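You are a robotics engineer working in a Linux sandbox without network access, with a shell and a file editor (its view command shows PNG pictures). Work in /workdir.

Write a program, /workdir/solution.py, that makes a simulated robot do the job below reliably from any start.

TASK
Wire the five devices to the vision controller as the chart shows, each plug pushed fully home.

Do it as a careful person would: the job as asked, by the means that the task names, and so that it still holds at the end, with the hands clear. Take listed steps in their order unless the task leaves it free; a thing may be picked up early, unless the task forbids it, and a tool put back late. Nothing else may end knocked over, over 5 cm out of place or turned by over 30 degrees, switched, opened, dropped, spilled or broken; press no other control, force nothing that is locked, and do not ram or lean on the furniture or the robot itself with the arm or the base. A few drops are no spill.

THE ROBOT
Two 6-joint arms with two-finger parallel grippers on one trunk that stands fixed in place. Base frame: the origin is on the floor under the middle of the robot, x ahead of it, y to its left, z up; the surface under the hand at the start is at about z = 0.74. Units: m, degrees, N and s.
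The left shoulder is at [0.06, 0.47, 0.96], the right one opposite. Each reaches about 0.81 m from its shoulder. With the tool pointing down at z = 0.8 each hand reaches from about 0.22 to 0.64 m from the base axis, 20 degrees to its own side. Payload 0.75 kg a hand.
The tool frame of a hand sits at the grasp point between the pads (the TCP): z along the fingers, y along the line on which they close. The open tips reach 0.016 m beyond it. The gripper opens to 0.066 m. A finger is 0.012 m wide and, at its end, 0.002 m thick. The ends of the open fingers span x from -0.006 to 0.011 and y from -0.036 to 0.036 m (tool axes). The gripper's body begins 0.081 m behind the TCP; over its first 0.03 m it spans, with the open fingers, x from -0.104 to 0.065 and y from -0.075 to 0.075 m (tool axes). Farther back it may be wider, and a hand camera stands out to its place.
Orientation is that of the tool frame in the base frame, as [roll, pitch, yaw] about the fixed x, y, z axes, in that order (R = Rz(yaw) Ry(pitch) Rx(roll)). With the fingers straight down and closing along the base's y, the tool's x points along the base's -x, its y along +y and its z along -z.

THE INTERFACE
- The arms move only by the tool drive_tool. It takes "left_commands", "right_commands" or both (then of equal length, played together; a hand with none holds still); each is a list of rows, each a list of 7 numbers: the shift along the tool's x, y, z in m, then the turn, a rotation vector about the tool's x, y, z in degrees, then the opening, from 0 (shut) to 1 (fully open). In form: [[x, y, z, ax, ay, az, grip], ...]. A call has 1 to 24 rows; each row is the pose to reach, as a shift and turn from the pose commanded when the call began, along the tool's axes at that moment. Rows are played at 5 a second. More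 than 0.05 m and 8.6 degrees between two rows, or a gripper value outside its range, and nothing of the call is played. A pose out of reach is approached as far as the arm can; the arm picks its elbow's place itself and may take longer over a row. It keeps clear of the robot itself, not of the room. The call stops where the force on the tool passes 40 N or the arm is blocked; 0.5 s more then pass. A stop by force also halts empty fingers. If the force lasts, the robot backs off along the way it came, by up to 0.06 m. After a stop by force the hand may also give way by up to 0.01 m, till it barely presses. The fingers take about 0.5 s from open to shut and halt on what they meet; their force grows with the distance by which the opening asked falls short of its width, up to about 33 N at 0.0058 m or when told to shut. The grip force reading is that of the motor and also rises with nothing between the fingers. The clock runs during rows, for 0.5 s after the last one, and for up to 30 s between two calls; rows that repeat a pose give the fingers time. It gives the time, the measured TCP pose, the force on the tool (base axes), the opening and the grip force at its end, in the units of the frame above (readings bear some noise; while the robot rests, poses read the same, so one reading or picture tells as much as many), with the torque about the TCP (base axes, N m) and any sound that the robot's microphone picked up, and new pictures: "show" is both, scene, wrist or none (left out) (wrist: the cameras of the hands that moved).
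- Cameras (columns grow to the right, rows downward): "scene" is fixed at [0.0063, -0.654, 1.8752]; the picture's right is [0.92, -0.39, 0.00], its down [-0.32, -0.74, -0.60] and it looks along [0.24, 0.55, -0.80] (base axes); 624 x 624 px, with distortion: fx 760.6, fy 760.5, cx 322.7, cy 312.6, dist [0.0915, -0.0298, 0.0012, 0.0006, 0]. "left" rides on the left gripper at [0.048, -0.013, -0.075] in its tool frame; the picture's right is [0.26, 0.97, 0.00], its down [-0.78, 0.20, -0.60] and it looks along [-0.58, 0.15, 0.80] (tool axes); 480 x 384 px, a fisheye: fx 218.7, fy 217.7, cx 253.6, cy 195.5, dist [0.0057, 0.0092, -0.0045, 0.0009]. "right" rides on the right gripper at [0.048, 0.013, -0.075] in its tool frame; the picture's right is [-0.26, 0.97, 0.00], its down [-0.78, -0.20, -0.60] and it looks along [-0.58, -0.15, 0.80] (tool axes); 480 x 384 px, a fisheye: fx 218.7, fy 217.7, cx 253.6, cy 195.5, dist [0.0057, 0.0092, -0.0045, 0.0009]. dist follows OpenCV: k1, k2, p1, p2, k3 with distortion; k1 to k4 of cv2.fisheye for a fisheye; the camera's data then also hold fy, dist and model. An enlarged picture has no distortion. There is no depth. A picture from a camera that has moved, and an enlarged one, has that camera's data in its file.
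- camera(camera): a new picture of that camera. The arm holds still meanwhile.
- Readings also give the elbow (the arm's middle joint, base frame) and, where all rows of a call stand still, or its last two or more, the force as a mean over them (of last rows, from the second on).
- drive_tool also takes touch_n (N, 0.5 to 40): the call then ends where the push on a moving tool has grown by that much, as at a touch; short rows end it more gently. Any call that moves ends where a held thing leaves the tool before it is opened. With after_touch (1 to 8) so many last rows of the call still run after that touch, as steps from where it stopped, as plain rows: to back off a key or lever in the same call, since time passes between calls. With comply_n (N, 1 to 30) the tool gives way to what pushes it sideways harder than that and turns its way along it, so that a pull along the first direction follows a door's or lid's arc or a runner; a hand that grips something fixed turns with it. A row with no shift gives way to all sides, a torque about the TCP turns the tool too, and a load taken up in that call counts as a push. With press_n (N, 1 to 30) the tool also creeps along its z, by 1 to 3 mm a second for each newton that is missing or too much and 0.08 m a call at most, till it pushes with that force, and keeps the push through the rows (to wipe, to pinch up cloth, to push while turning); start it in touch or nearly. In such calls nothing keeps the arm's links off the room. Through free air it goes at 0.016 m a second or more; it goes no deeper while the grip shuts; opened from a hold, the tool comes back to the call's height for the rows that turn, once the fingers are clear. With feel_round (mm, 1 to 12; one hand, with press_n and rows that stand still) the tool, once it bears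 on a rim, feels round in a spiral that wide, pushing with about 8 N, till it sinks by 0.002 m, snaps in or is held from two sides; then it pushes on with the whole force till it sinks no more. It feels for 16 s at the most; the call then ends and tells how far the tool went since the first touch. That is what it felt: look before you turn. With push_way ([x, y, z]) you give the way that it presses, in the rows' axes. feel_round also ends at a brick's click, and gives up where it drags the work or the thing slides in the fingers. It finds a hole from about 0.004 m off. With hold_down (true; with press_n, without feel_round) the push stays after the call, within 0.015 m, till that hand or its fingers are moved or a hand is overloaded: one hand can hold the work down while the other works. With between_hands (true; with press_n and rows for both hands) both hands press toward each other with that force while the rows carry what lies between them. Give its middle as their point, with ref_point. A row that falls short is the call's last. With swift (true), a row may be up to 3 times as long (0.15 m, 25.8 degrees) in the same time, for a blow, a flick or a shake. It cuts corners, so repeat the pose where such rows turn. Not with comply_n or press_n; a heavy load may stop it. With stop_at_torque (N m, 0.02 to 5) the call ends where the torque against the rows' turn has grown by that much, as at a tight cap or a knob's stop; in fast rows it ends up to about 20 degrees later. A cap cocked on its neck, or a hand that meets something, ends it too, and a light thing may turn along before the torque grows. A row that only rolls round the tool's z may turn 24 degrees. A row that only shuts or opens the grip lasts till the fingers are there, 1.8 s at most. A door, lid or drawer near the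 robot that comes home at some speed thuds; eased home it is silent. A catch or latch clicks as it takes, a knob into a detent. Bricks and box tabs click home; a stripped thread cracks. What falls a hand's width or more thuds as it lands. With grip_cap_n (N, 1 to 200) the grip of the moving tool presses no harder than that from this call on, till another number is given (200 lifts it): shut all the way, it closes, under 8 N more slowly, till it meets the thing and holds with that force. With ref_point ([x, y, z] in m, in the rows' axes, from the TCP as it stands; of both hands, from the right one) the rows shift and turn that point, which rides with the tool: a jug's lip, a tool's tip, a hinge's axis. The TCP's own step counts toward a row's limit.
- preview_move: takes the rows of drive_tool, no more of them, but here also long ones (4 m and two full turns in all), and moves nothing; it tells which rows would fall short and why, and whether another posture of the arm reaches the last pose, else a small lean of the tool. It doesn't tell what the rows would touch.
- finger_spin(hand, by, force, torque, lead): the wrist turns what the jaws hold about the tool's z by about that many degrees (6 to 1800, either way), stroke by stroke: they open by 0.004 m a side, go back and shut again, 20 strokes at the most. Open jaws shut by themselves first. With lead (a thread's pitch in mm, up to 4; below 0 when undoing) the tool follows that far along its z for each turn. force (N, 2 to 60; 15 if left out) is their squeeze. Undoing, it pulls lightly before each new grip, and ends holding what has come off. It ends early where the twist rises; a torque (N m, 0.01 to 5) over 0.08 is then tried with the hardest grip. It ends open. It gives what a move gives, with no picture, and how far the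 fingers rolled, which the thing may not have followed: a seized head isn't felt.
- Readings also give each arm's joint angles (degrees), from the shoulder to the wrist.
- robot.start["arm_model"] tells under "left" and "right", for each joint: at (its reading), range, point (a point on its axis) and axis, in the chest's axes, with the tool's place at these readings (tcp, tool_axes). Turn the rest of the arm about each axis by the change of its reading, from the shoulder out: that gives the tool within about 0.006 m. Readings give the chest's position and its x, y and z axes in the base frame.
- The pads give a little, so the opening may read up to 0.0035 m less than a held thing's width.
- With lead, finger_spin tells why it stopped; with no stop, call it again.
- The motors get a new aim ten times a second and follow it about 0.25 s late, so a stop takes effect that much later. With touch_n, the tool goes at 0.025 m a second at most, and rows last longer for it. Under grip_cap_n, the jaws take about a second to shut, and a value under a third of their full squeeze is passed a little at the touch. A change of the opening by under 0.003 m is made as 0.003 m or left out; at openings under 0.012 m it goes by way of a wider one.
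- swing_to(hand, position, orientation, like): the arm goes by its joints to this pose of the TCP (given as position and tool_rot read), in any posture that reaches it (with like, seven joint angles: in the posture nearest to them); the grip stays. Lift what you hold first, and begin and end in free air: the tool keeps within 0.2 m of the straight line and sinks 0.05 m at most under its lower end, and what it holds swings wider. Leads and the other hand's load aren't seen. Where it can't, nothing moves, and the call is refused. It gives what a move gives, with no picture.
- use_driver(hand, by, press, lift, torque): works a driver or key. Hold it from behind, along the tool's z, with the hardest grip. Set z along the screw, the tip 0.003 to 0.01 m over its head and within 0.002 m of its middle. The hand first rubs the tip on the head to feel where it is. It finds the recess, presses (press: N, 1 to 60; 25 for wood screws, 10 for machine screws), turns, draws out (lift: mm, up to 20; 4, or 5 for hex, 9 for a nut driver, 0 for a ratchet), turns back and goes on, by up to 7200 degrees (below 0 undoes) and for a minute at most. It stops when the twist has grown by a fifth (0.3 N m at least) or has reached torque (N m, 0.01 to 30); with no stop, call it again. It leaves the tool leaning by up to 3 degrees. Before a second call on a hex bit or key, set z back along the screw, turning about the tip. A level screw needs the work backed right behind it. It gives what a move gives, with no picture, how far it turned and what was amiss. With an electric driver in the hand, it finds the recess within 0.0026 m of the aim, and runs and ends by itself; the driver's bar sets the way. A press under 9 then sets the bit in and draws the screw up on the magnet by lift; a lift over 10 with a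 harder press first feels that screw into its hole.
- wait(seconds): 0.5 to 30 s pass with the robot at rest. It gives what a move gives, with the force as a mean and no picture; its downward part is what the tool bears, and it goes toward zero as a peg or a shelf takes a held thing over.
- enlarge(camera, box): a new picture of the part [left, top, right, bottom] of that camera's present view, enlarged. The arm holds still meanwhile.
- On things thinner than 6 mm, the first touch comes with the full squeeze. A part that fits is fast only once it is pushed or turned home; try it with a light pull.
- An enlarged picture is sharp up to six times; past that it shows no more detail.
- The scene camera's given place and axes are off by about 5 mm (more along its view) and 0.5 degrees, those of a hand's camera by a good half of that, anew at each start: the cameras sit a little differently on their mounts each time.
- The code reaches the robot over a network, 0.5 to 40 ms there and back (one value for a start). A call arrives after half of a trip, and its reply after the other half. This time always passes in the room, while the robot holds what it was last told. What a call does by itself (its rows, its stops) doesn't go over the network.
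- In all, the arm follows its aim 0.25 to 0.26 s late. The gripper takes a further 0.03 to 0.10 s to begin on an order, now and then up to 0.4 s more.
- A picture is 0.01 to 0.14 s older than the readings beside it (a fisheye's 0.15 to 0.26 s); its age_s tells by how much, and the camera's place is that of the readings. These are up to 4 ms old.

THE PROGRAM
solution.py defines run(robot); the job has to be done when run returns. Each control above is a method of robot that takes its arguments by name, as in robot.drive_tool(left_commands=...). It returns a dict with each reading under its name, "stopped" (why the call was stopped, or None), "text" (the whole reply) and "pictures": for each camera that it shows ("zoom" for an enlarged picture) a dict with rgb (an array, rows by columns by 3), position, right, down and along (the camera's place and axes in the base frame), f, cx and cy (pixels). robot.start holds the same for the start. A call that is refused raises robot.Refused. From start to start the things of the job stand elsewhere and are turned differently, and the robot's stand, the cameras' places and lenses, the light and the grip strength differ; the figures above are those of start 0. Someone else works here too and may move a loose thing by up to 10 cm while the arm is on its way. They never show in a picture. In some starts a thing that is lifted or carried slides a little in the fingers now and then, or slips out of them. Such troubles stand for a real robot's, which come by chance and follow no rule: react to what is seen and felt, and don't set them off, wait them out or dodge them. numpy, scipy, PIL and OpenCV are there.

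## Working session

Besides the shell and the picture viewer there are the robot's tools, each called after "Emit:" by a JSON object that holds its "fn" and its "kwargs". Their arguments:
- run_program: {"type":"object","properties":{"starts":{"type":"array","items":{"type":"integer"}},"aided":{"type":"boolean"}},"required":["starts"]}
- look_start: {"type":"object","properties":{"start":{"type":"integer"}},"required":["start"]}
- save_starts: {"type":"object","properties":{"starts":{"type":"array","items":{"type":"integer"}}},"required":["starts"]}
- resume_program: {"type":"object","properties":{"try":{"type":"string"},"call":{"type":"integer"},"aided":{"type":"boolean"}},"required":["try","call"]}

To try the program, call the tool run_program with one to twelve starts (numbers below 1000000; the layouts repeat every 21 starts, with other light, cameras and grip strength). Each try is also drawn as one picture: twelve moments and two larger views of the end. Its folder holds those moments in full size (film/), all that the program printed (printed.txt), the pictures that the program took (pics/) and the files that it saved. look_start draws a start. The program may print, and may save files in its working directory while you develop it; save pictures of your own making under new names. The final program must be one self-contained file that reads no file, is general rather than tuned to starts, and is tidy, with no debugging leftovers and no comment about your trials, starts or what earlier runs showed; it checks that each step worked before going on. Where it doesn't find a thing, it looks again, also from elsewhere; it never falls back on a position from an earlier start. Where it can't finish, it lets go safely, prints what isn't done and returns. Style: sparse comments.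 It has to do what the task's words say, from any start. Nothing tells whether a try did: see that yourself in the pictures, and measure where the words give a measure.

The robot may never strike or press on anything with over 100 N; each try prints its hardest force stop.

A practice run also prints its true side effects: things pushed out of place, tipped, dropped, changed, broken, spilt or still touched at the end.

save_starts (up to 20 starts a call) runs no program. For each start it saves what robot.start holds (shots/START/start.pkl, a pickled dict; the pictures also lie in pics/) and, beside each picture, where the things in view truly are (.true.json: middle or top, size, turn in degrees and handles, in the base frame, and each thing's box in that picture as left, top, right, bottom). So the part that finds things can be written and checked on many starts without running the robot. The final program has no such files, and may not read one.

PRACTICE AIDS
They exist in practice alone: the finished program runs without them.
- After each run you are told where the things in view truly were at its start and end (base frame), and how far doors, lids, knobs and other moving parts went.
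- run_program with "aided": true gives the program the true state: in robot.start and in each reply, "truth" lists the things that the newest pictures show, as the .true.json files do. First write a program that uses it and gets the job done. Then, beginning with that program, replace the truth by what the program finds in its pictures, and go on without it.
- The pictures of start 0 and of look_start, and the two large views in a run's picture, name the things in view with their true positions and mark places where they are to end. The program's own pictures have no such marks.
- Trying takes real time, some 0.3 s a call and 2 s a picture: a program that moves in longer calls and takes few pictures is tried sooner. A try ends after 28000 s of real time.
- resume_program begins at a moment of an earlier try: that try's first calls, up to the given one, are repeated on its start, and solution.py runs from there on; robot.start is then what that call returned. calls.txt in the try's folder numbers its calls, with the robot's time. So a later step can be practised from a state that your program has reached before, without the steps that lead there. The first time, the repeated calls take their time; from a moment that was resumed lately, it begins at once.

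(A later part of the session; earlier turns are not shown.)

View /workdir/view/scenes_b.png

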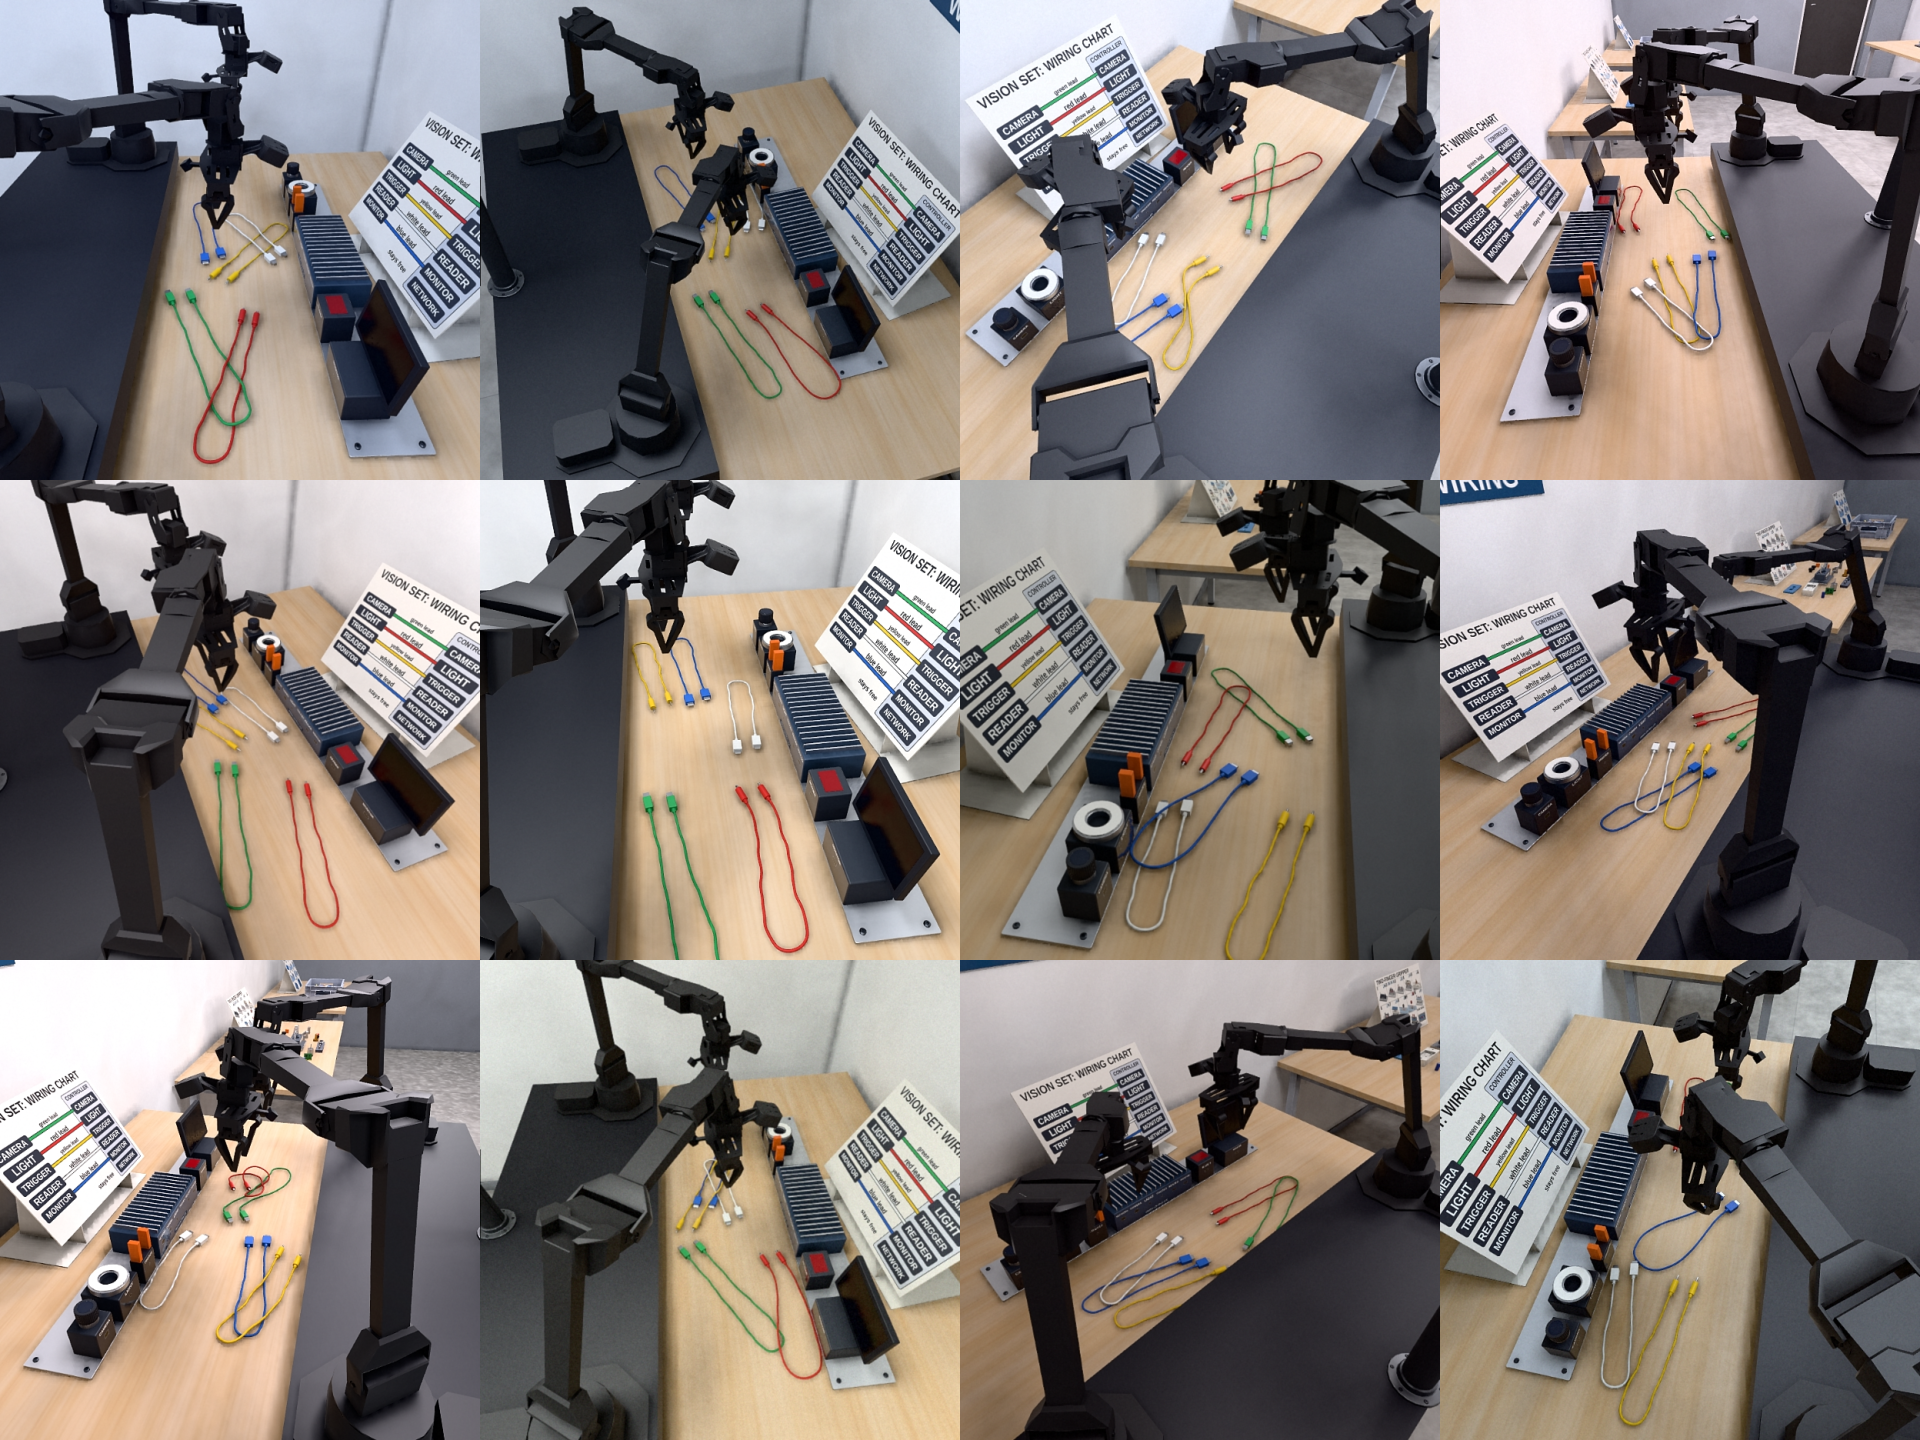

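```bash
cd /workdir; cat > solution.py <<'E'
import numpy as np, pickle, os, sys
from scipy.spatial.transform import Rotation as Rot
def R_of(rpy): return Rot.from_euler('xyz',rpy,degrees=True).as_matrix()
def tool(pitch,yaw=0):
    return Rot.from_euler('z',yaw,degrees=True).as_matrix()@Rot.from_euler('y',-pitch,degrees=True).as_matrix()@np.diag([-1.,1,-1])
def run(robot):
    print(os.getcwd(), sys.path, __file__ if '__file__' in globals() else None, os.path.exists('/workdir/dev'))
    log=[]
    st=robot.start
    cmd={h:(np.array(st[h+'_position']),R_of(st[h+'_tool_rot'])) for h in('left','right')}
    def go(h,p,R,g=1.0,**kw):
        p0,R0=cmd[h]
        d=R0.T@(np.array(p)-p0); w=Rot.from_matrix(R0.T@R).as_rotvec(degrees=True)
        n=int(max(2,np.ceil(np.linalg.norm(d)/0.03),np.ceil(np.linalg.norm(w)/6)))
        rows=[list(d*(i+1)/n)+list(w*(i+1)/n)+[g] for i in range(n)]
        r=robot.drive_tool(**{h+'_commands':rows+[rows[-1]]},**kw)
        cmd[h]=(np.array(p,float),R)
        print('cmd',h,np.round(p,4),np.round(Rot.from_matrix(R).as_euler('xyz',degrees=True),1)); print(r['text'])
        log.append(r); return r
    go('left',[0.3,0.35,1.05],tool(0))
    for y in (0.0,-0.1,-0.22):
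        go('right',[0.44,y,0.82],tool(35))
        log.append(robot.camera(camera='right'))
        log.append(robot.enlarge(camera='right',box=[150,40,350,200]))
    go('right',[0.3,-0.35,1.0],tool(0),show='scene')
    for y in (0.05,0.15,0.26):
        go('left',[0.44,y,0.82],tool(35))
        log.append(robot.camera(camera='left'))
        log.append(robot.enlarge(camera='left',box=[150,40,350,200]))
    print(log[-1])
    pickle.dump(log,open('log.pkl','wb'))
E
```

```text
(no output)
```

Emit:
{"fn": "run_program", "kwargs": {"starts": [0], "aided": true}}

```text
start 0: the program ran to its end; ended at 17 s after 20 calls; force stops 0; side effects: none; picture: runs/003_start0/film.png
truly, at the start (base frame, m): green lead middle [0.24, -0.104, 0.743]; green plug middle [0.185, 0.074, 0.747], turned 11.0 degrees; green plug middle [0.229, 0.07, 0.747], turned 11.0 degrees; red lead middle [0.327, -0.289, 0.743]; red plug middle [0.373, -0.124, 0.746], turned -23.0 degrees; red plug middle [0.407, -0.151, 0.746], turned -23.0 degrees; yellow lead middle [0.264, 0.194, 0.743]; yellow plug middle [0.291, 0.037, 0.746], turned -170.0 degrees; yellow plug middle [0.33, 0.057, 0.746], turned -170.0 degrees; white lead middle [0.38, 0.204, 0.743]; white plug middle [0.381, 0.065, 0.746], turned -143.0 degrees; white plug middle [0.407, 0.1, 0.746], turned -143.0 degrees; blue lead middle [0.353, 0.351, 0.743]; blue plug middle [0.305, 0.197, 0.746], turned 170.0 degrees; blue plug middle [0.348, 0.201, 0.746], turned 170.0 degrees
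truly, at the end (base frame, m): green lead middle [0.24, -0.104, 0.743]; green plug middle [0.185, 0.074, 0.747], turned 11.0 degrees; green plug middle [0.229, 0.07, 0.747], turned 11.0 degrees; red lead middle [0.327, -0.289, 0.743]; red plug middle [0.373, -0.124, 0.746], turned -23.0 degrees; red plug middle [0.407, -0.151, 0.746], turned -23.0 degrees; yellow lead middle [0.264, 0.194, 0.743]; yellow plug middle [0.291, 0.037, 0.746], turned -170.0 degrees; yellow plug middle [0.33, 0.057, 0.746], turned -170.0 degrees; white lead middle [0.38, 0.204, 0.743]; white plug middle [0.381, 0.065, 0.746], turned -143.0 degrees; white plug middle [0.407, 0.1, 0.746], turned -143.0 degrees; blue lead middle [0.353, 0.351, 0.743]; blue plug middle [0.305, 0.197, 0.746], turned 170.0 degrees; blue plug middle [0.348, 0.201, 0.746], turned 170.0 degrees; wiring chart middle [0.771, 0.071, 0.903], turned -92.0 degrees
ellow plug', 'centre': [0.33, 0.057, 0.746], 'size': [0.013, 0.013, 0.052], 'yaw': -170.0, 'tilt': 90, 'foot_top_z': [0.74, 0.753]}, {'name': 'white lead', 'centre': [0.38, 0.204, 0.743], 'corners': [[0.412, 0.297, 0.742], [0.379, 0.298, 0.742], [0.369, 0.082, 0.746], [0.369, 0.082, 0.746]], 'top_z': 0.746}, {'name': 'white plug', 'centre': [0.381, 0.065, 0.746], 'size': [0.018, 0.012, 0.045], 'yaw': -143.0, 'tilt': 90, 'foot_top_z': [0.74, 0.752]}, {'name': 'white plug', 'centre': [0.407, 0.1, 0.746], 'size': [0.018, 0.012, 0.045], 'yaw': -143.0, 'tilt': 90, 'foot_top_z': [0.74, 0.752]}, {'name': 'blue lead', 'centre': [0.353, 0.351, 0.743], 'corners': [[0.396, 0.461, 0.742], [0.358, 0.468, 0.742], [0.308, 0.217, 0.746], [0.352, 0.221, 0.746]], 'top_z': 0.746}, {'name': 'blue plug', 'centre': [0.305, 0.197, 0.746], 'size': [0.021, 0.012, 0.045], 'yaw': 170.0,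 'tilt': 90, 'foot_top_z': [0.74, 0.752]}, {'name': 'blue plug', 'centre': [0.348, 0.201, 0.746], 'size': [0.021, 0.012, 0.045], 'yaw': 170.0, 'tilt': 90, 'foot_top_z': [0.74, 0.752]}, {'name': 'wiring chart', 'centre': [0.771, 0.071, 0.903], 'size': [0.42, 0.193, 0.325], 'yaw': -92.0, 'tilt': 0, 'foot_top_z': [0.74, 1.065]}], 'pictures': {'zoom': {'position': array([0.3592, 0.2469, 0.8485]), 'right': array([-0.211 ,  0.9679, -0.1365]), 'down': array([0.296 , 0.1964, 0.9348]), 'along': array([ 0.9316,  0.1569, -0.3279]), 'f': 397.5, 'cx': 250.1, 'cy': 424.1, 'age_s': 0.186, 'rgb': array([[[193, 164, 136],
        [191, 162, 134],
        [191, 161, 133],
        ...,
        [152, 128, 105],
        [151, 127, 105],
        [149, 126, 103]],

       [[193, 163, 135],
        [193, 164, 136],
        [193, 163, 136],
        ...,
        [152, 129, 105],
        [152, 128, 106],
        [151, 128, 105]],

       [[193, 163, 137],
        [193, 163, 136],
        [192, 163, 136],
        ...,
        [153, 129, 106],
        [152, 128, 106],
        [151, 127, 105]],

       ...,

       [[ 14,   8,   3],
        [ 14,   9,   3],
        [ 13,   8,   1],
        ...,
        [ 13,   6,   6],
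        [ 12,   5,   5],
        [ 12,   6,   6]],

       [[ 14,   7,   3],
        [ 13,   8,   2],
        [ 13,   7,   1],
        ...,
        [ 12,   6,   6],
        [ 11,   5,   4],
        [ 11,   5,   4]],

       [[ 13,   7,   3],
        [ 13,   7,   1],
        [ 14,   6,   2],
        ...,
        [ 13,   7,   6],
        [ 10,   5,   4],
        [  8,   3,   2]]], shape=(480, 480, 3), dtype=uint8)}}}
```

```bash
cd /workdir; ls -R runs/003_start0 | head -60; cut -c1-260 runs/003_start0/printed.txt | head -75; cat runs/003_start0/calls.txt | cut -c1-200
```

```text
runs/003_start0:
calls.txt
film
film.png
log.pkl
pics
printed.txt
solution.py

runs/003_start0/film:
00_0s.png
01_0s.png
02_6s.png
03_6s.png
04_6s.png
05_10s.png
06_10s.png
07_15s.png
08_15s.png
09_15s.png
10_17s.png
11_17s.png

runs/003_start0/pics:
000_left.json
000_left.png
000_right.json
000_right.png
000_scene.json
000_scene.png
003_right.json
003_right.png
004_zoom.json
004_zoom.png
007_right.json
007_right.png
008_zoom.json
008_zoom.png
010_right.json
010_right.png
011_zoom.json
011_zoom.png
012_scene.json
012_scene.png
014_left.json
014_left.png
015_zoom.json
015_zoom.png
018_left.json
018_left.png
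019_zoom.json
019_zoom.png
021_left.json
021_left.png
022_zoom.json
022_zoom.png
cmd left [0.3  0.35 1.05] [180.   0. 180.]
time: 1.8
left_position: [0.3007, 0.3491, 1.0499]
left_tool_rot: [179.8, -0.1, 180.0]
left_contact_force: [5.1, -2.0, 2.6]
left_wrist_torque: [0.03, 0.18, 0.01]
left_width: 0.0659
left_gripper_force: 0.1
left_joint angles: [26.8, -16.8, 0.0, 109.6, -0.1, 87.4, 26.7]
left_elbow: [0.0339, 0.4831, 1.2641]
right_position: [0.2827, -0.0543, 1.0645]
right_tool_rot: [-179.0, -0.5, -179.7]
right_contact_force: [-3.1, -6.0, -4.4]
right_wrist_torque: [0.16, -0.1, -0.03]
right_width: 0.0659
right_gripper_force: 0.0
right_joint angles: [61.8, 25.0, 0.0, 54.0, 0.0, 102.1, 61.5]
right_elbow: [0.1452, -0.311, 1.2069]
left joints allow a turn about the tool's z of: [200.0, -140.0]
chest position: [0.0001, 0.0001, 0.9599]
chest axes: [[1.0, 0.0, 0.0], [0.0, 1.0, 0.0], [0.0, 0.0, 1.0]]
cmd right [0.44 0.   0.82] [180.  35. 180.]
time: 4.5
left_position: [0.3003, 0.3489, 1.0497]
left_tool_rot: [179.9, 0.0, 179.9]
left_contact_force: [3.0, -2.1, 2.0]
left_wrist_torque: [0.05, 0.14, 0.0]
left_width: 0.0659
left_gripper_force: 0.0
left_joint angles: [26.8, -16.8, 0.0, 109.7, -0.1, 87.3, 26.7]
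left_elbow: [0.033, 0.484, 1.2641]
right_position: [0.4369, -0.0006, 0.8225]
right_tool_rot: [-179.7, 34.5, -179.9]
right_contact_force: [-5.2, -7.2, 1.7]
right_wrist_torque: [-0.11, 0.07, -0.15]
right_width: 0.0659
right_gripper_force: 0.1
right_joint angles: [60.7, 49.2, 0.0, 65.2, -37.8, 53.9, 80.3]
right_elbow: [0.1899, -0.238, 1.1111]
right joints allow a turn about the tool's z of: [90.0, -250.0]
chest position: [0.0001, 0.0001, 0.9599]
chest axes: [[1.0, 0.0, 0.0], [0.0, 1.0, 0.0], [0.0, 0.0, 1.0]]
cmd right [ 0.44 -0.1   0.82] [180.  35. 180.]
time: 6.0
left_position: [0.3002, 0.3489, 1.0497]
left_tool_rot: [179.9, 0.0, 179.9]
left_contact_force: [3.3, -1.1, 1.6]
left_wrist_torque: [0.0, 0.13, -0.03]
left_width: 0.0659
left_gripper_force: 0.1
left_joint angles: [26.8, -16.9, 0.0, 109.7, -0.1, 87.3, 26.7]
left_elbow: [0.033, 0.484, 1.2641]
right_position: [0.4373, -0.1004, 0.8108]
right_tool_rot: [-179.1, 34.1, -179.7]
right_contact_force: [4.9, 6.4, -4.6]
right_wrist_torque: [-0.12, 0.06, -0.11]
right_width: 0.0659
right_gripper_force: 0.1
right_joint angles: [54.5, 36.3, 0.0, 93.2, -46.5, 39.7, 88.3]
right_elbow: [0.191, -0.286, 1.167]
right joints allow a turn about the tool's z of: [80.0, -260.0]
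chest position: [0.0001, 0.0001, 0.9599]
chest axes: [[1.0, 0.0, 0.0], [0.0, 1.0, 0.0], [0.0, 0.0, 1.0]]
cmd right [ 0.44 -0.22  0.82] [180.  35. 180.]
time: 7.6
left_position: [0.3002, 0.3489, 1.0496]
left_tool_rot: [179.9, 0.0, 179.9]
left_contact_force: [2.7, -1.3, 1.7]
left_wrist_torque: [-0.01, 0.13, 0.0]
left_width: 0.0659
left_gripper_force: 0.1
left_joint angles: [26.8, -16.9, 0.0, 109.7, -0.1, 87.3, 26.7]
left_elbow: [0.033, 0.484, 1.2641]
right_position: [0.4399, -0.2202, 0.8151]
1 1.8 s drive_tool
2 4.5 s drive_tool
3 4.5 s camera
4 4.5 s enlarge
5 6.0 s drive_tool
6 6.0 s camera
7 6.1 s enlarge
8 7.6 s drive_tool
9 7.6 s camera
10 7.6 s enlarge
11 10.1 s drive_tool
12 13.7 s drive_tool
13 13.7 s camera
14 13.7 s enlarge
15 15.2 s drive_tool
16 15.2 s camera
17 15.2 s enlarge
18 16.7 s drive_tool
19 16.8 s camera
20 16.8 s enlarge
```

```bash
cd /workdir; cat > dev/m.py <<'E'
import sys, cv2, numpy as np
out=sys.argv[1]; n=int(sys.argv[2]); fs=sys.argv[3:]
import os
W=int(os.environ.get('W',480))
ims=[]
for f in fs:
    im=cv2.imread(f); 
    if os.environ.get('ROT'): im=im[::-1,::-1].copy()
    s=W/max(im.shape[:2]); im=cv2.resize(im,None,fx=s,fy=s,interpolation=cv2.INTER_AREA if s<1 else cv2.INTER_CUBIC)
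    if os.environ.get('G'): im=(255*(im/255.)**float(os.environ['G'])).astype(np.uint8)
    c=np.zeros((W,W,3),np.uint8); c[:im.shape[0],:im.shape[1]]=im[:W,:W]
    cv2.putText(c,os.path.basename(f)[:-4],(4,14),0,0.5,(0,255,255),1); ims.append(c)
while len(ims)%n: ims.append(np.zeros((W,W,3),np.uint8))
cv2.imwrite(out,np.vstack([np.hstack(ims[i:i+n]) for i in range(0,len(ims),n)]))
E
cd runs/003_start0/pics; ROT=1 python3 /workdir/dev/m.py /workdir/view/a.png 4 021_left.png 022_zoom.png 018_left.png 019_zoom.png 014_left.png 015_zoom.png 003_right.png 004_zoom.png 007_right.png 008_zoom.png 010_right.png 011_zoom.png; cat 004_zoom.json 003_right.json
```

```text
{"position": [0.3551, 0.0131, 0.858], "right": [0.2118, 0.9674, 0.1392], "down": [0.3008, -0.2001, 0.9324], "along": [0.9299, -0.1556, -0.3334], "f": 397.5, "cx": 250.1, "cy": 424.1, "age_s": 0.232}{"position": [0.3551, 0.0131, 0.858], "right": [0.2118, 0.9674, 0.1392], "down": [0.3008, -0.2001, 0.9324], "along": [0.9299, -0.1556, -0.3334], "f": 218.7, "cx": 253.6, "cy": 195.5, "fy": 217.7, "dist": [0.0057, 0.0092, -0.0045, 0.0009], "model": "fisheye", "age_s": 0.212}
```

View /workdir/view/a.png

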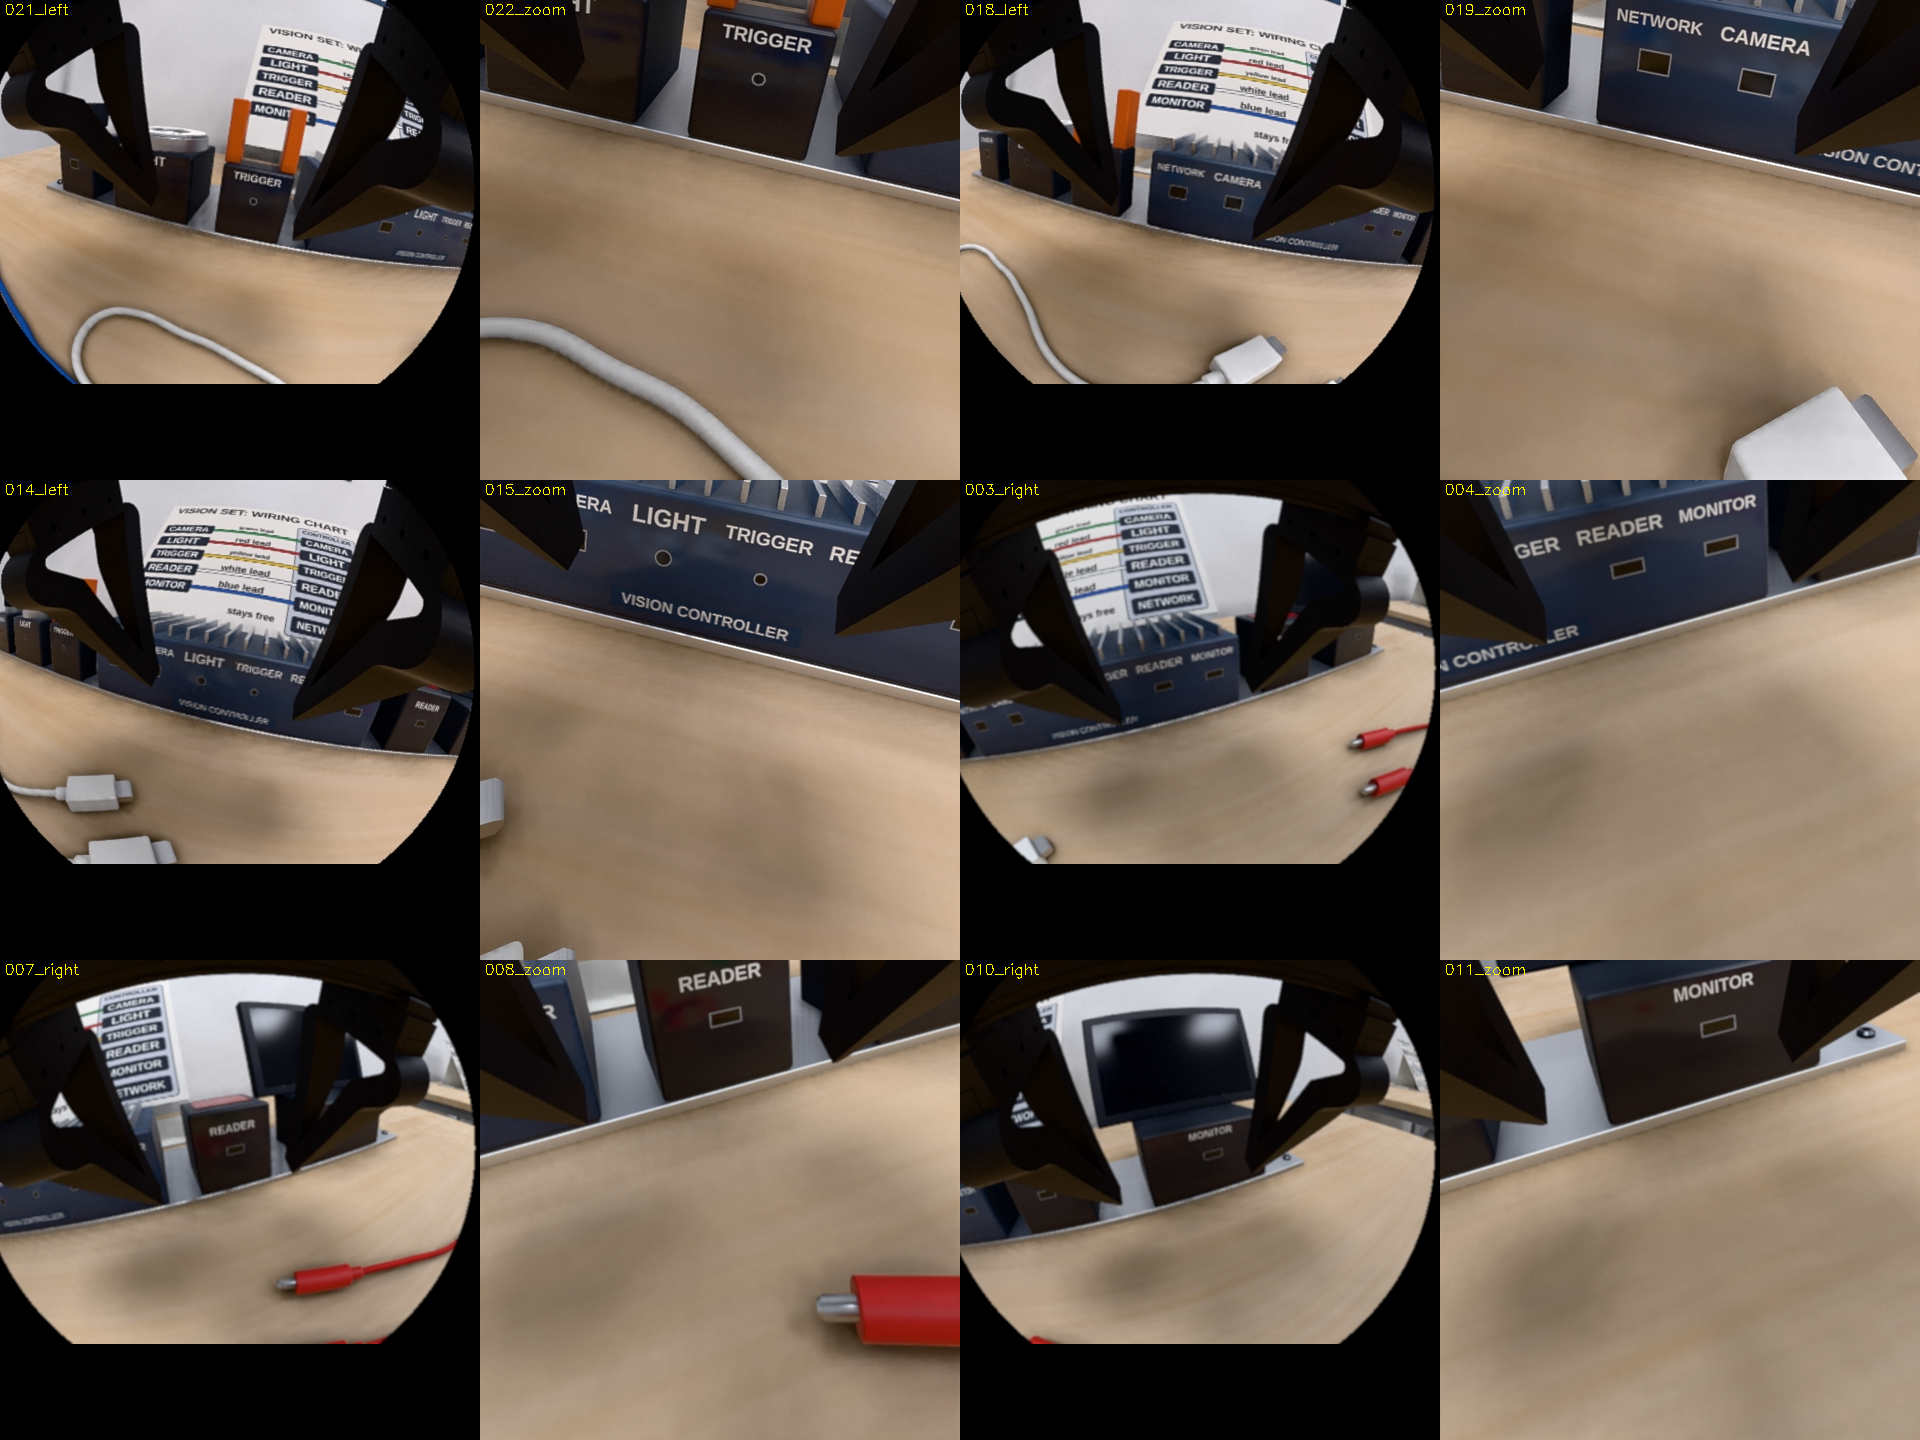

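```bash
cd /workdir; head -1 runs/003_start0/printed.txt | rev | cut -c1-120 | rev; cat > dev/base.py <<'E'
import numpy as np, pickle, os, sys
from scipy.spatial.transform import Rotation as Rot
def R_of(rpy): return Rot.from_euler('xyz',rpy,degrees=True).as_matrix()
def tool(pitch,yaw=0):
    return Rot.from_euler('z',yaw,degrees=True).as_matrix()@Rot.from_euler('y',-pitch,degrees=True).as_matrix()@np.diag([-1.,1,-1])
class B:
    def __init__(s,robot):
        s.r=robot; st=robot.start; s.log=[('start',{},st)]; s.last=st
        s.cmd={h:(np.array(st[h+'_position']),R_of(st[h+'_tool_rot'])) for h in('left','right')}
        s.g={h:min(1,st[h+'_width']/0.066) for h in s.cmd}
    def call(s,name,**kw):
        r=getattr(s.r,name)(**kw); s.log.append((name,dict(kw,cmd=dict(s.cmd)),r))
        if 'left_position' in r: s.last=r
        return r
    def pose(s,h): return np.array(s.last[h+'_position']),R_of(s.last[h+'_tool_rot'])
    def go(s,h,p,R=None,g=None,step=0.03,hold=1,**kw):
        p0,R0=s.cmd[h]
        if R is None: R=R0
        if g is None: g=s.g[h]
        s.g[h]=g
        d=R0.T@(np.array(p)-p0); w=Rot.from_matrix(R0.T@R).as_rotvec(degrees=True)
        n=int(min(24-hold,max(1,np.ceil(np.linalg.norm(d)/step),np.ceil(np.linalg.norm(w)/6))))
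        rows=[[float(v) for v in list(d*(i+1)/n)+list(w*(i+1)/n)+[g]] for i in range(n)]
        s.cmd[h]=(np.array(p,float),R)
        return s.call('drive_tool',**{h+'_commands':rows+[rows[-1]]*hold},**kw)
    def cam(s,c): return s.call('camera',camera=c)
    def zoom(s,c,box): return s.call('enlarge',camera=c,box=[int(b) for b in box])
    def save(s): pickle.dump(s.log,open('log.pkl','wb'))
E
cat > solution.py <<'E'
import sys; sys.path.insert(0,'/workdir/dev')
from base import *
def run(robot):
    b=B(robot)
    b.go('right',[0.3,-0.35,1.05],tool(0))
    b.go('left',[0.3,0.35,1.05],tool(0),show='scene')
    for y in (0.3,0.1):
        b.go('left',[0.42,y,0.85],tool(35),hold=3); b.cam('left')
        b.zoom('left',[130,90,370,330])
    b.go('left',[0.3,0.35,1.05],tool(0))
    for y in (0.0,-0.2):
        b.go('right',[0.42,y,0.85],tool(35),hold=3); b.cam('right')
        b.zoom('right',[130,90,370,330])
    b.save()
E
```

```text
bash: rev: command not found
bash: rev: command not found
```

Emit:
{"fn": "run_program", "kwargs": {"starts": [1,2,3,4,5,6]}}

```text
start 1: the program ran to its end; ended at 20 s after 15 calls; force stops 0; side effects: none; picture: runs/004_start1/film.png
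truly, at the start (base frame, m): green lead middle [0.245, -0.289, 0.743]; green plug middle [0.208, -0.106, 0.747], turned 5.0 degrees; green plug middle [0.251, -0.114, 0.747], turned 5.0 degrees; red lead middle [0.32, -0.175, 0.743]; red plug middle [0.323, -0.003, 0.746], turned -8.0 degrees; red plug middle [0.363, -0.021, 0.746], turned -8.0 degrees; yellow lead middle [0.268, 0.204, 0.743]; yellow plug middle [0.204, 0.06, 0.746], turned 153.0 degrees; yellow plug middle [0.247, 0.051, 0.746], turned 153.0 degrees; white lead middle [0.489, 0.211, 0.743]; white plug middle [0.458, 0.08, 0.746], turned 164.0 degrees; white plug middle [0.501, 0.08, 0.746], turned 164.0 degrees; blue lead middle [0.342, 0.291, 0.743]; blue plug middle [0.291, 0.137, 0.746], turned 169.0 degrees; blue plug middle [0.334, 0.141, 0.746], turned 169.0 degrees
truly, at the end (base frame, m): green lead middle [0.245, -0.289, 0.743]; green plug middle [0.208, -0.106, 0.747], turned 5.0 degrees; green plug middle [0.251, -0.114, 0.747], turned 5.0 degrees; red lead middle [0.32, -0.175, 0.743]; red plug middle [0.323, -0.003, 0.746], turned -8.0 degrees; red plug middle [0.363, -0.021, 0.746], turned -8.0 degrees; yellow lead middle [0.268, 0.204, 0.743]; yellow plug middle [0.204, 0.06, 0.746], turned 153.0 degrees; yellow plug middle [0.247, 0.051, 0.746], turned 153.0 degrees; white lead middle [0.489, 0.211, 0.743]; white plug middle [0.458, 0.08, 0.746], turned 164.0 degrees; white plug middle [0.501, 0.08, 0.746], turned 164.0 degrees; blue lead middle [0.342, 0.291, 0.743]; blue plug middle [0.291, 0.137, 0.746], turned 169.0 degrees; blue plug middle [0.334, 0.141, 0.746], turned 169.0 degrees; wiring chart middle [0.772, 0.066, 0.903], turned -88.0 degrees

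start 2: the program ran to its end; ended at 20 s after 15 calls; force stops 0; side effects: none; picture: runs/004_start2/film.png
truly, at the start (base frame, m): green lead middle [0.367, -0.121, 0.743]; green plug middle [0.294, 0.05, 0.747], turned 13.0 degrees; green plug middle [0.338, 0.052, 0.747], turned 16.0 degrees; red lead middle [0.465, -0.219, 0.745]; red plug middle [0.372, -0.12, 0.747], turned -100.0 degrees; red plug middle [0.449, -0.061, 0.747], turned 173.0 degrees; yellow lead middle [0.306, 0.252, 0.744]; yellow plug middle [0.195, 0.131, 0.746], turned 145.0 degrees; yellow plug middle [0.236, 0.12, 0.746], turned 148.0 degrees; white lead middle [0.415, 0.232, 0.744]; white plug middle [0.392, 0.097, 0.746], turned 176.0 degrees; white plug middle [0.433, 0.103, 0.746], turned 178.0 degrees; blue lead middle [0.366, 0.321, 0.745]; blue plug middle [0.325, 0.158, 0.746], turned 166.0 degrees; blue plug middle [0.363, 0.179, 0.746], turned 168.0 degrees
truly, at the end (base frame, m): green lead middle [0.367, -0.121, 0.743]; green plug middle [0.294, 0.05, 0.747], turned 13.0 degrees; green plug middle [0.338, 0.052, 0.747], turned 16.0 degrees; red lead middle [0.465, -0.219, 0.745]; red plug middle [0.372, -0.12, 0.747], turned -100.0 degrees; red plug middle [0.449, -0.061, 0.747], turned 173.0 degrees; yellow lead middle [0.306, 0.252, 0.744]; yellow plug middle [0.195, 0.131, 0.746], turned 145.0 degrees; yellow plug middle [0.236, 0.12, 0.746], turned 148.0 degrees; white lead middle [0.415, 0.232, 0.744]; white plug middle [0.392, 0.097, 0.746], turned 176.0 degrees; white plug middle [0.433, 0.103, 0.746], turned 178.0 degrees; blue lead middle [0.366, 0.321, 0.745]; blue plug middle [0.325, 0.158, 0.746], turned 166.0 degrees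; blue plug middle [0.363, 0.179, 0.746], turned 168.0 degrees

start 3: the program ran to its end; ended at 20 s after 15 calls; force stops 0; side effects: none; picture: runs/004_start3/film.png
truly, at the start (base frame, m): green lead middle [0.32, -0.22, 0.743]; green plug middle [0.194, -0.082, 0.747], turned 36.0 degrees; green plug middle [0.236, -0.067, 0.747], turned 36.0 degrees; red lead middle [0.482, -0.369, 0.743]; red plug middle [0.462, -0.198, 0.746], turned 0.0 degrees; red plug middle [0.505, -0.21, 0.746], turned 0.0 degrees; yellow lead middle [0.276, 0.147, 0.743]; yellow plug middle [0.303, -0.013, 0.746], turned -163.0 degrees; yellow plug middle [0.34, 0.01, 0.746], turned -163.0 degrees; white lead middle [0.487, 0.078, 0.745]; white plug middle [0.451, -0.04, 0.746], turned 146.0 degrees; white plug middle [0.493, -0.053, 0.746], turned 146.0 degrees; blue lead middle [0.441, 0.184, 0.743]; blue plug middle [0.41, 0.025, 0.746], turned 176.0 degrees; blue plug middle [0.453, 0.034, 0.746], turned 176.0 degrees
truly, at the end (base frame, m): green lead middle [0.32, -0.22, 0.743]; green plug middle [0.194, -0.082, 0.747], turned 36.0 degrees; green plug middle [0.236, -0.067, 0.747], turned 36.0 degrees; red lead middle [0.482, -0.369, 0.743]; red plug middle [0.462, -0.198, 0.746], turned 0.0 degrees; red plug middle [0.505, -0.21, 0.746], turned 0.0 degrees; yellow lead middle [0.276, 0.147, 0.743]; white lead middle [0.487, 0.078, 0.745]; white plug middle [0.451, -0.04, 0.746], turned 146.0 degrees; white plug middle [0.493, -0.053, 0.746], turned 146.0 degrees; blue lead middle [0.441, 0.184, 0.743]; blue plug middle [0.41, 0.025, 0.746], turned 176.0 degrees; blue plug middle [0.453, 0.034, 0.746], turned 176.0 degrees; wiring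 chart middle [0.795, -0.029, 0.903], turned -92.0 degrees

start 4: the program ran to its end; ended at 20 s after 15 calls; force stops 0; side effects: none; picture: runs/004_start4/film.png
truly, at the start (base frame, m): green lead middle [0.312, -0.182, 0.743]; green plug middle [0.332, 0.002, 0.747], turned -10.0 degrees; green plug middle [0.37, -0.017, 0.747], turned -12.0 degrees; red lead middle [0.431, -0.145, 0.744]; red plug middle [0.433, 0.026, 0.746], turned 180.0 degrees; red plug middle [0.476, 0.003, 0.747], turned 163.0 degrees; yellow lead middle [0.248, 0.355, 0.743]; yellow plug middle [0.212, 0.197, 0.746], turned 174.0 degrees; yellow plug middle [0.255, 0.205, 0.746], turned 174.0 degrees; white lead middle [0.426, 0.266, 0.743]; white plug middle [0.448, 0.128, 0.746], turned -163.0 degrees; white plug middle [0.484, 0.152, 0.746], turned -163.0 degrees; blue lead middle [0.335, 0.238, 0.743]; blue plug middle [0.317, 0.077, 0.746], turned -179.0 degrees; blue plug middle [0.358, 0.09, 0.746], turned -179.0 degrees
truly, at the end (base frame, m): green lead middle [0.312, -0.182, 0.743]; green plug middle [0.332, 0.002, 0.747], turned -10.0 degrees; green plug middle [0.37, -0.017, 0.747], turned -12.0 degrees; red lead middle [0.431, -0.145, 0.744]; red plug middle [0.433, 0.026, 0.746], turned 180.0 degrees; red plug middle [0.476, 0.003, 0.747], turned 163.0 degrees; yellow lead middle [0.248, 0.355, 0.743]; yellow plug middle [0.212, 0.197, 0.746], turned 174.0 degrees; white lead middle [0.426, 0.266, 0.743]; white plug middle [0.448, 0.128, 0.746], turned -163.0 degrees; white plug middle [0.484, 0.152, 0.746], turned -163.0 degrees; blue lead middle [0.335, 0.238, 0.743]; blue plug middle [0.317, 0.077, 0.746], turned -179.0 degrees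; blue plug middle [0.358, 0.09, 0.746], turned -179.0 degrees; wiring chart middle [0.789, -0.077, 0.903], turned -87.0 degrees

start 5: the program ran to its end; ended at 20 s after 15 calls; force stops 0; side effects: none; picture: runs/004_start5/film.png
truly, at the start (base frame, m): green lead middle [0.262, -0.259, 0.743]; green plug middle [0.221, -0.077, 0.747], turned 6.0 degrees; green plug middle [0.265, -0.084, 0.747], turned 6.0 degrees; red lead middle [0.445, -0.22, 0.743]; red plug middle [0.383, -0.06, 0.746], turned 14.0 degrees; red plug middle [0.427, -0.061, 0.746], turned 14.0 degrees; yellow lead middle [0.287, 0.222, 0.743]; yellow plug middle [0.189, 0.093, 0.746], turned 150.0 degrees; yellow plug middle [0.232, 0.082, 0.746], turned 150.0 degrees; white lead middle [0.4, 0.144, 0.744]; white plug middle [0.449, 0.015, 0.746], turned -158.0 degrees; white plug middle [0.479, 0.043, 0.746], turned -149.0 degrees; blue lead middle [0.382, 0.168, 0.745]; blue plug middle [0.319, 0.012, 0.746], turned 166.0 degrees; blue plug middle [0.365, 0.026, 0.746], turned 159.0 degrees
truly, at the end (base frame, m): green lead middle [0.262, -0.259, 0.743]; red lead middle [0.445, -0.22, 0.743]; red plug middle [0.383, -0.06, 0.746], turned 14.0 degrees; red plug middle [0.427, -0.061, 0.746], turned 14.0 degrees; yellow lead middle [0.287, 0.222, 0.743]; yellow plug middle [0.189, 0.093, 0.746], turned 150.0 degrees; yellow plug middle [0.232, 0.082, 0.746], turned 150.0 degrees; white lead middle [0.4, 0.144, 0.744]; white plug middle [0.449, 0.015, 0.746], turned -158.0 degrees; white plug middle [0.479, 0.043, 0.746], turned -149.0 degrees; blue lead middle [0.382, 0.168, 0.745]; blue plug middle [0.319, 0.012, 0.746], turned 166.0 degrees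; blue plug middle [0.365, 0.026, 0.746], turned 159.0 degrees; wiring chart middle [0.767, -0.077, 0.903], turned -87.0 degrees

start 6: the program ran to its end; ended at 20 s after 15 calls; force stops 0; side effects: none; picture: runs/004_start6/film.png
truly, at the start (base frame, m): green lead middle [0.229, -0.252, 0.743]; green plug middle [0.239, -0.066, 0.747], turned -10.0 degrees; green plug middle [0.279, -0.085, 0.747], turned -10.0 degrees; red lead middle [0.318, -0.237, 0.743]; red plug middle [0.352, -0.068, 0.746], turned -18.0 degrees; red plug middle [0.388, -0.093, 0.746], turned -18.0 degrees; yellow lead middle [0.24, 0.266, 0.743]; yellow plug middle [0.2, 0.109, 0.746], turned 173.0 degrees; yellow plug middle [0.243, 0.115, 0.746], turned 173.0 degrees; white lead middle [0.411, 0.197, 0.744]; white plug middle [0.432, 0.059, 0.746], turned -163.0 degrees; white plug middle [0.468, 0.082, 0.746], turned -163.0 degrees; blue lead middle [0.361, 0.236, 0.743]; blue plug middle [0.306, 0.083, 0.746], turned 168.0 degrees; blue plug middle [0.35, 0.087, 0.746], turned 168.0 degrees
truly, at the end (base frame, m): green lead middle [0.229, -0.252, 0.743]; green plug middle [0.239, -0.066, 0.747], turned -10.0 degrees; green plug middle [0.279, -0.085, 0.747], turned -10.0 degrees; red lead middle [0.318, -0.237, 0.743]; red plug middle [0.352, -0.068, 0.746], turned -18.0 degrees; red plug middle [0.388, -0.093, 0.746], turned -18.0 degrees; yellow lead middle [0.24, 0.266, 0.743]; yellow plug middle [0.2, 0.109, 0.746], turned 173.0 degrees; yellow plug middle [0.243, 0.115, 0.746], turned 173.0 degrees; white lead middle [0.411, 0.197, 0.744]; white plug middle [0.432, 0.059, 0.746], turned -163.0 degrees; white plug middle [0.468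, 0.082, 0.746], turned -163.0 degrees; blue lead middle [0.361, 0.236, 0.743]; blue plug middle [0.306, 0.083, 0.746], turned 168.0 degrees; blue plug middle [0.35, 0.087, 0.746], turned 168.0 degrees
```

```bash
cd /workdir; python3 - <<'E'
import pickle, numpy as np, cv2
rows=[]
for s in range(1,7):
    L=pickle.load(open(f'runs/004_start{s}/log.pkl','rb'))
    z=[r['pictures']['zoom']['rgb'][::-1,::-1] for n,k,r in L if n=='enlarge']
    rows.append(np.hstack([cv2.resize(i,(400,400),interpolation=cv2.INTER_AREA)[60:320] for i in z]))
cv2.imwrite('view/a.png',np.vstack(rows)[...,::-1])
E
```

```text
(no output)
```

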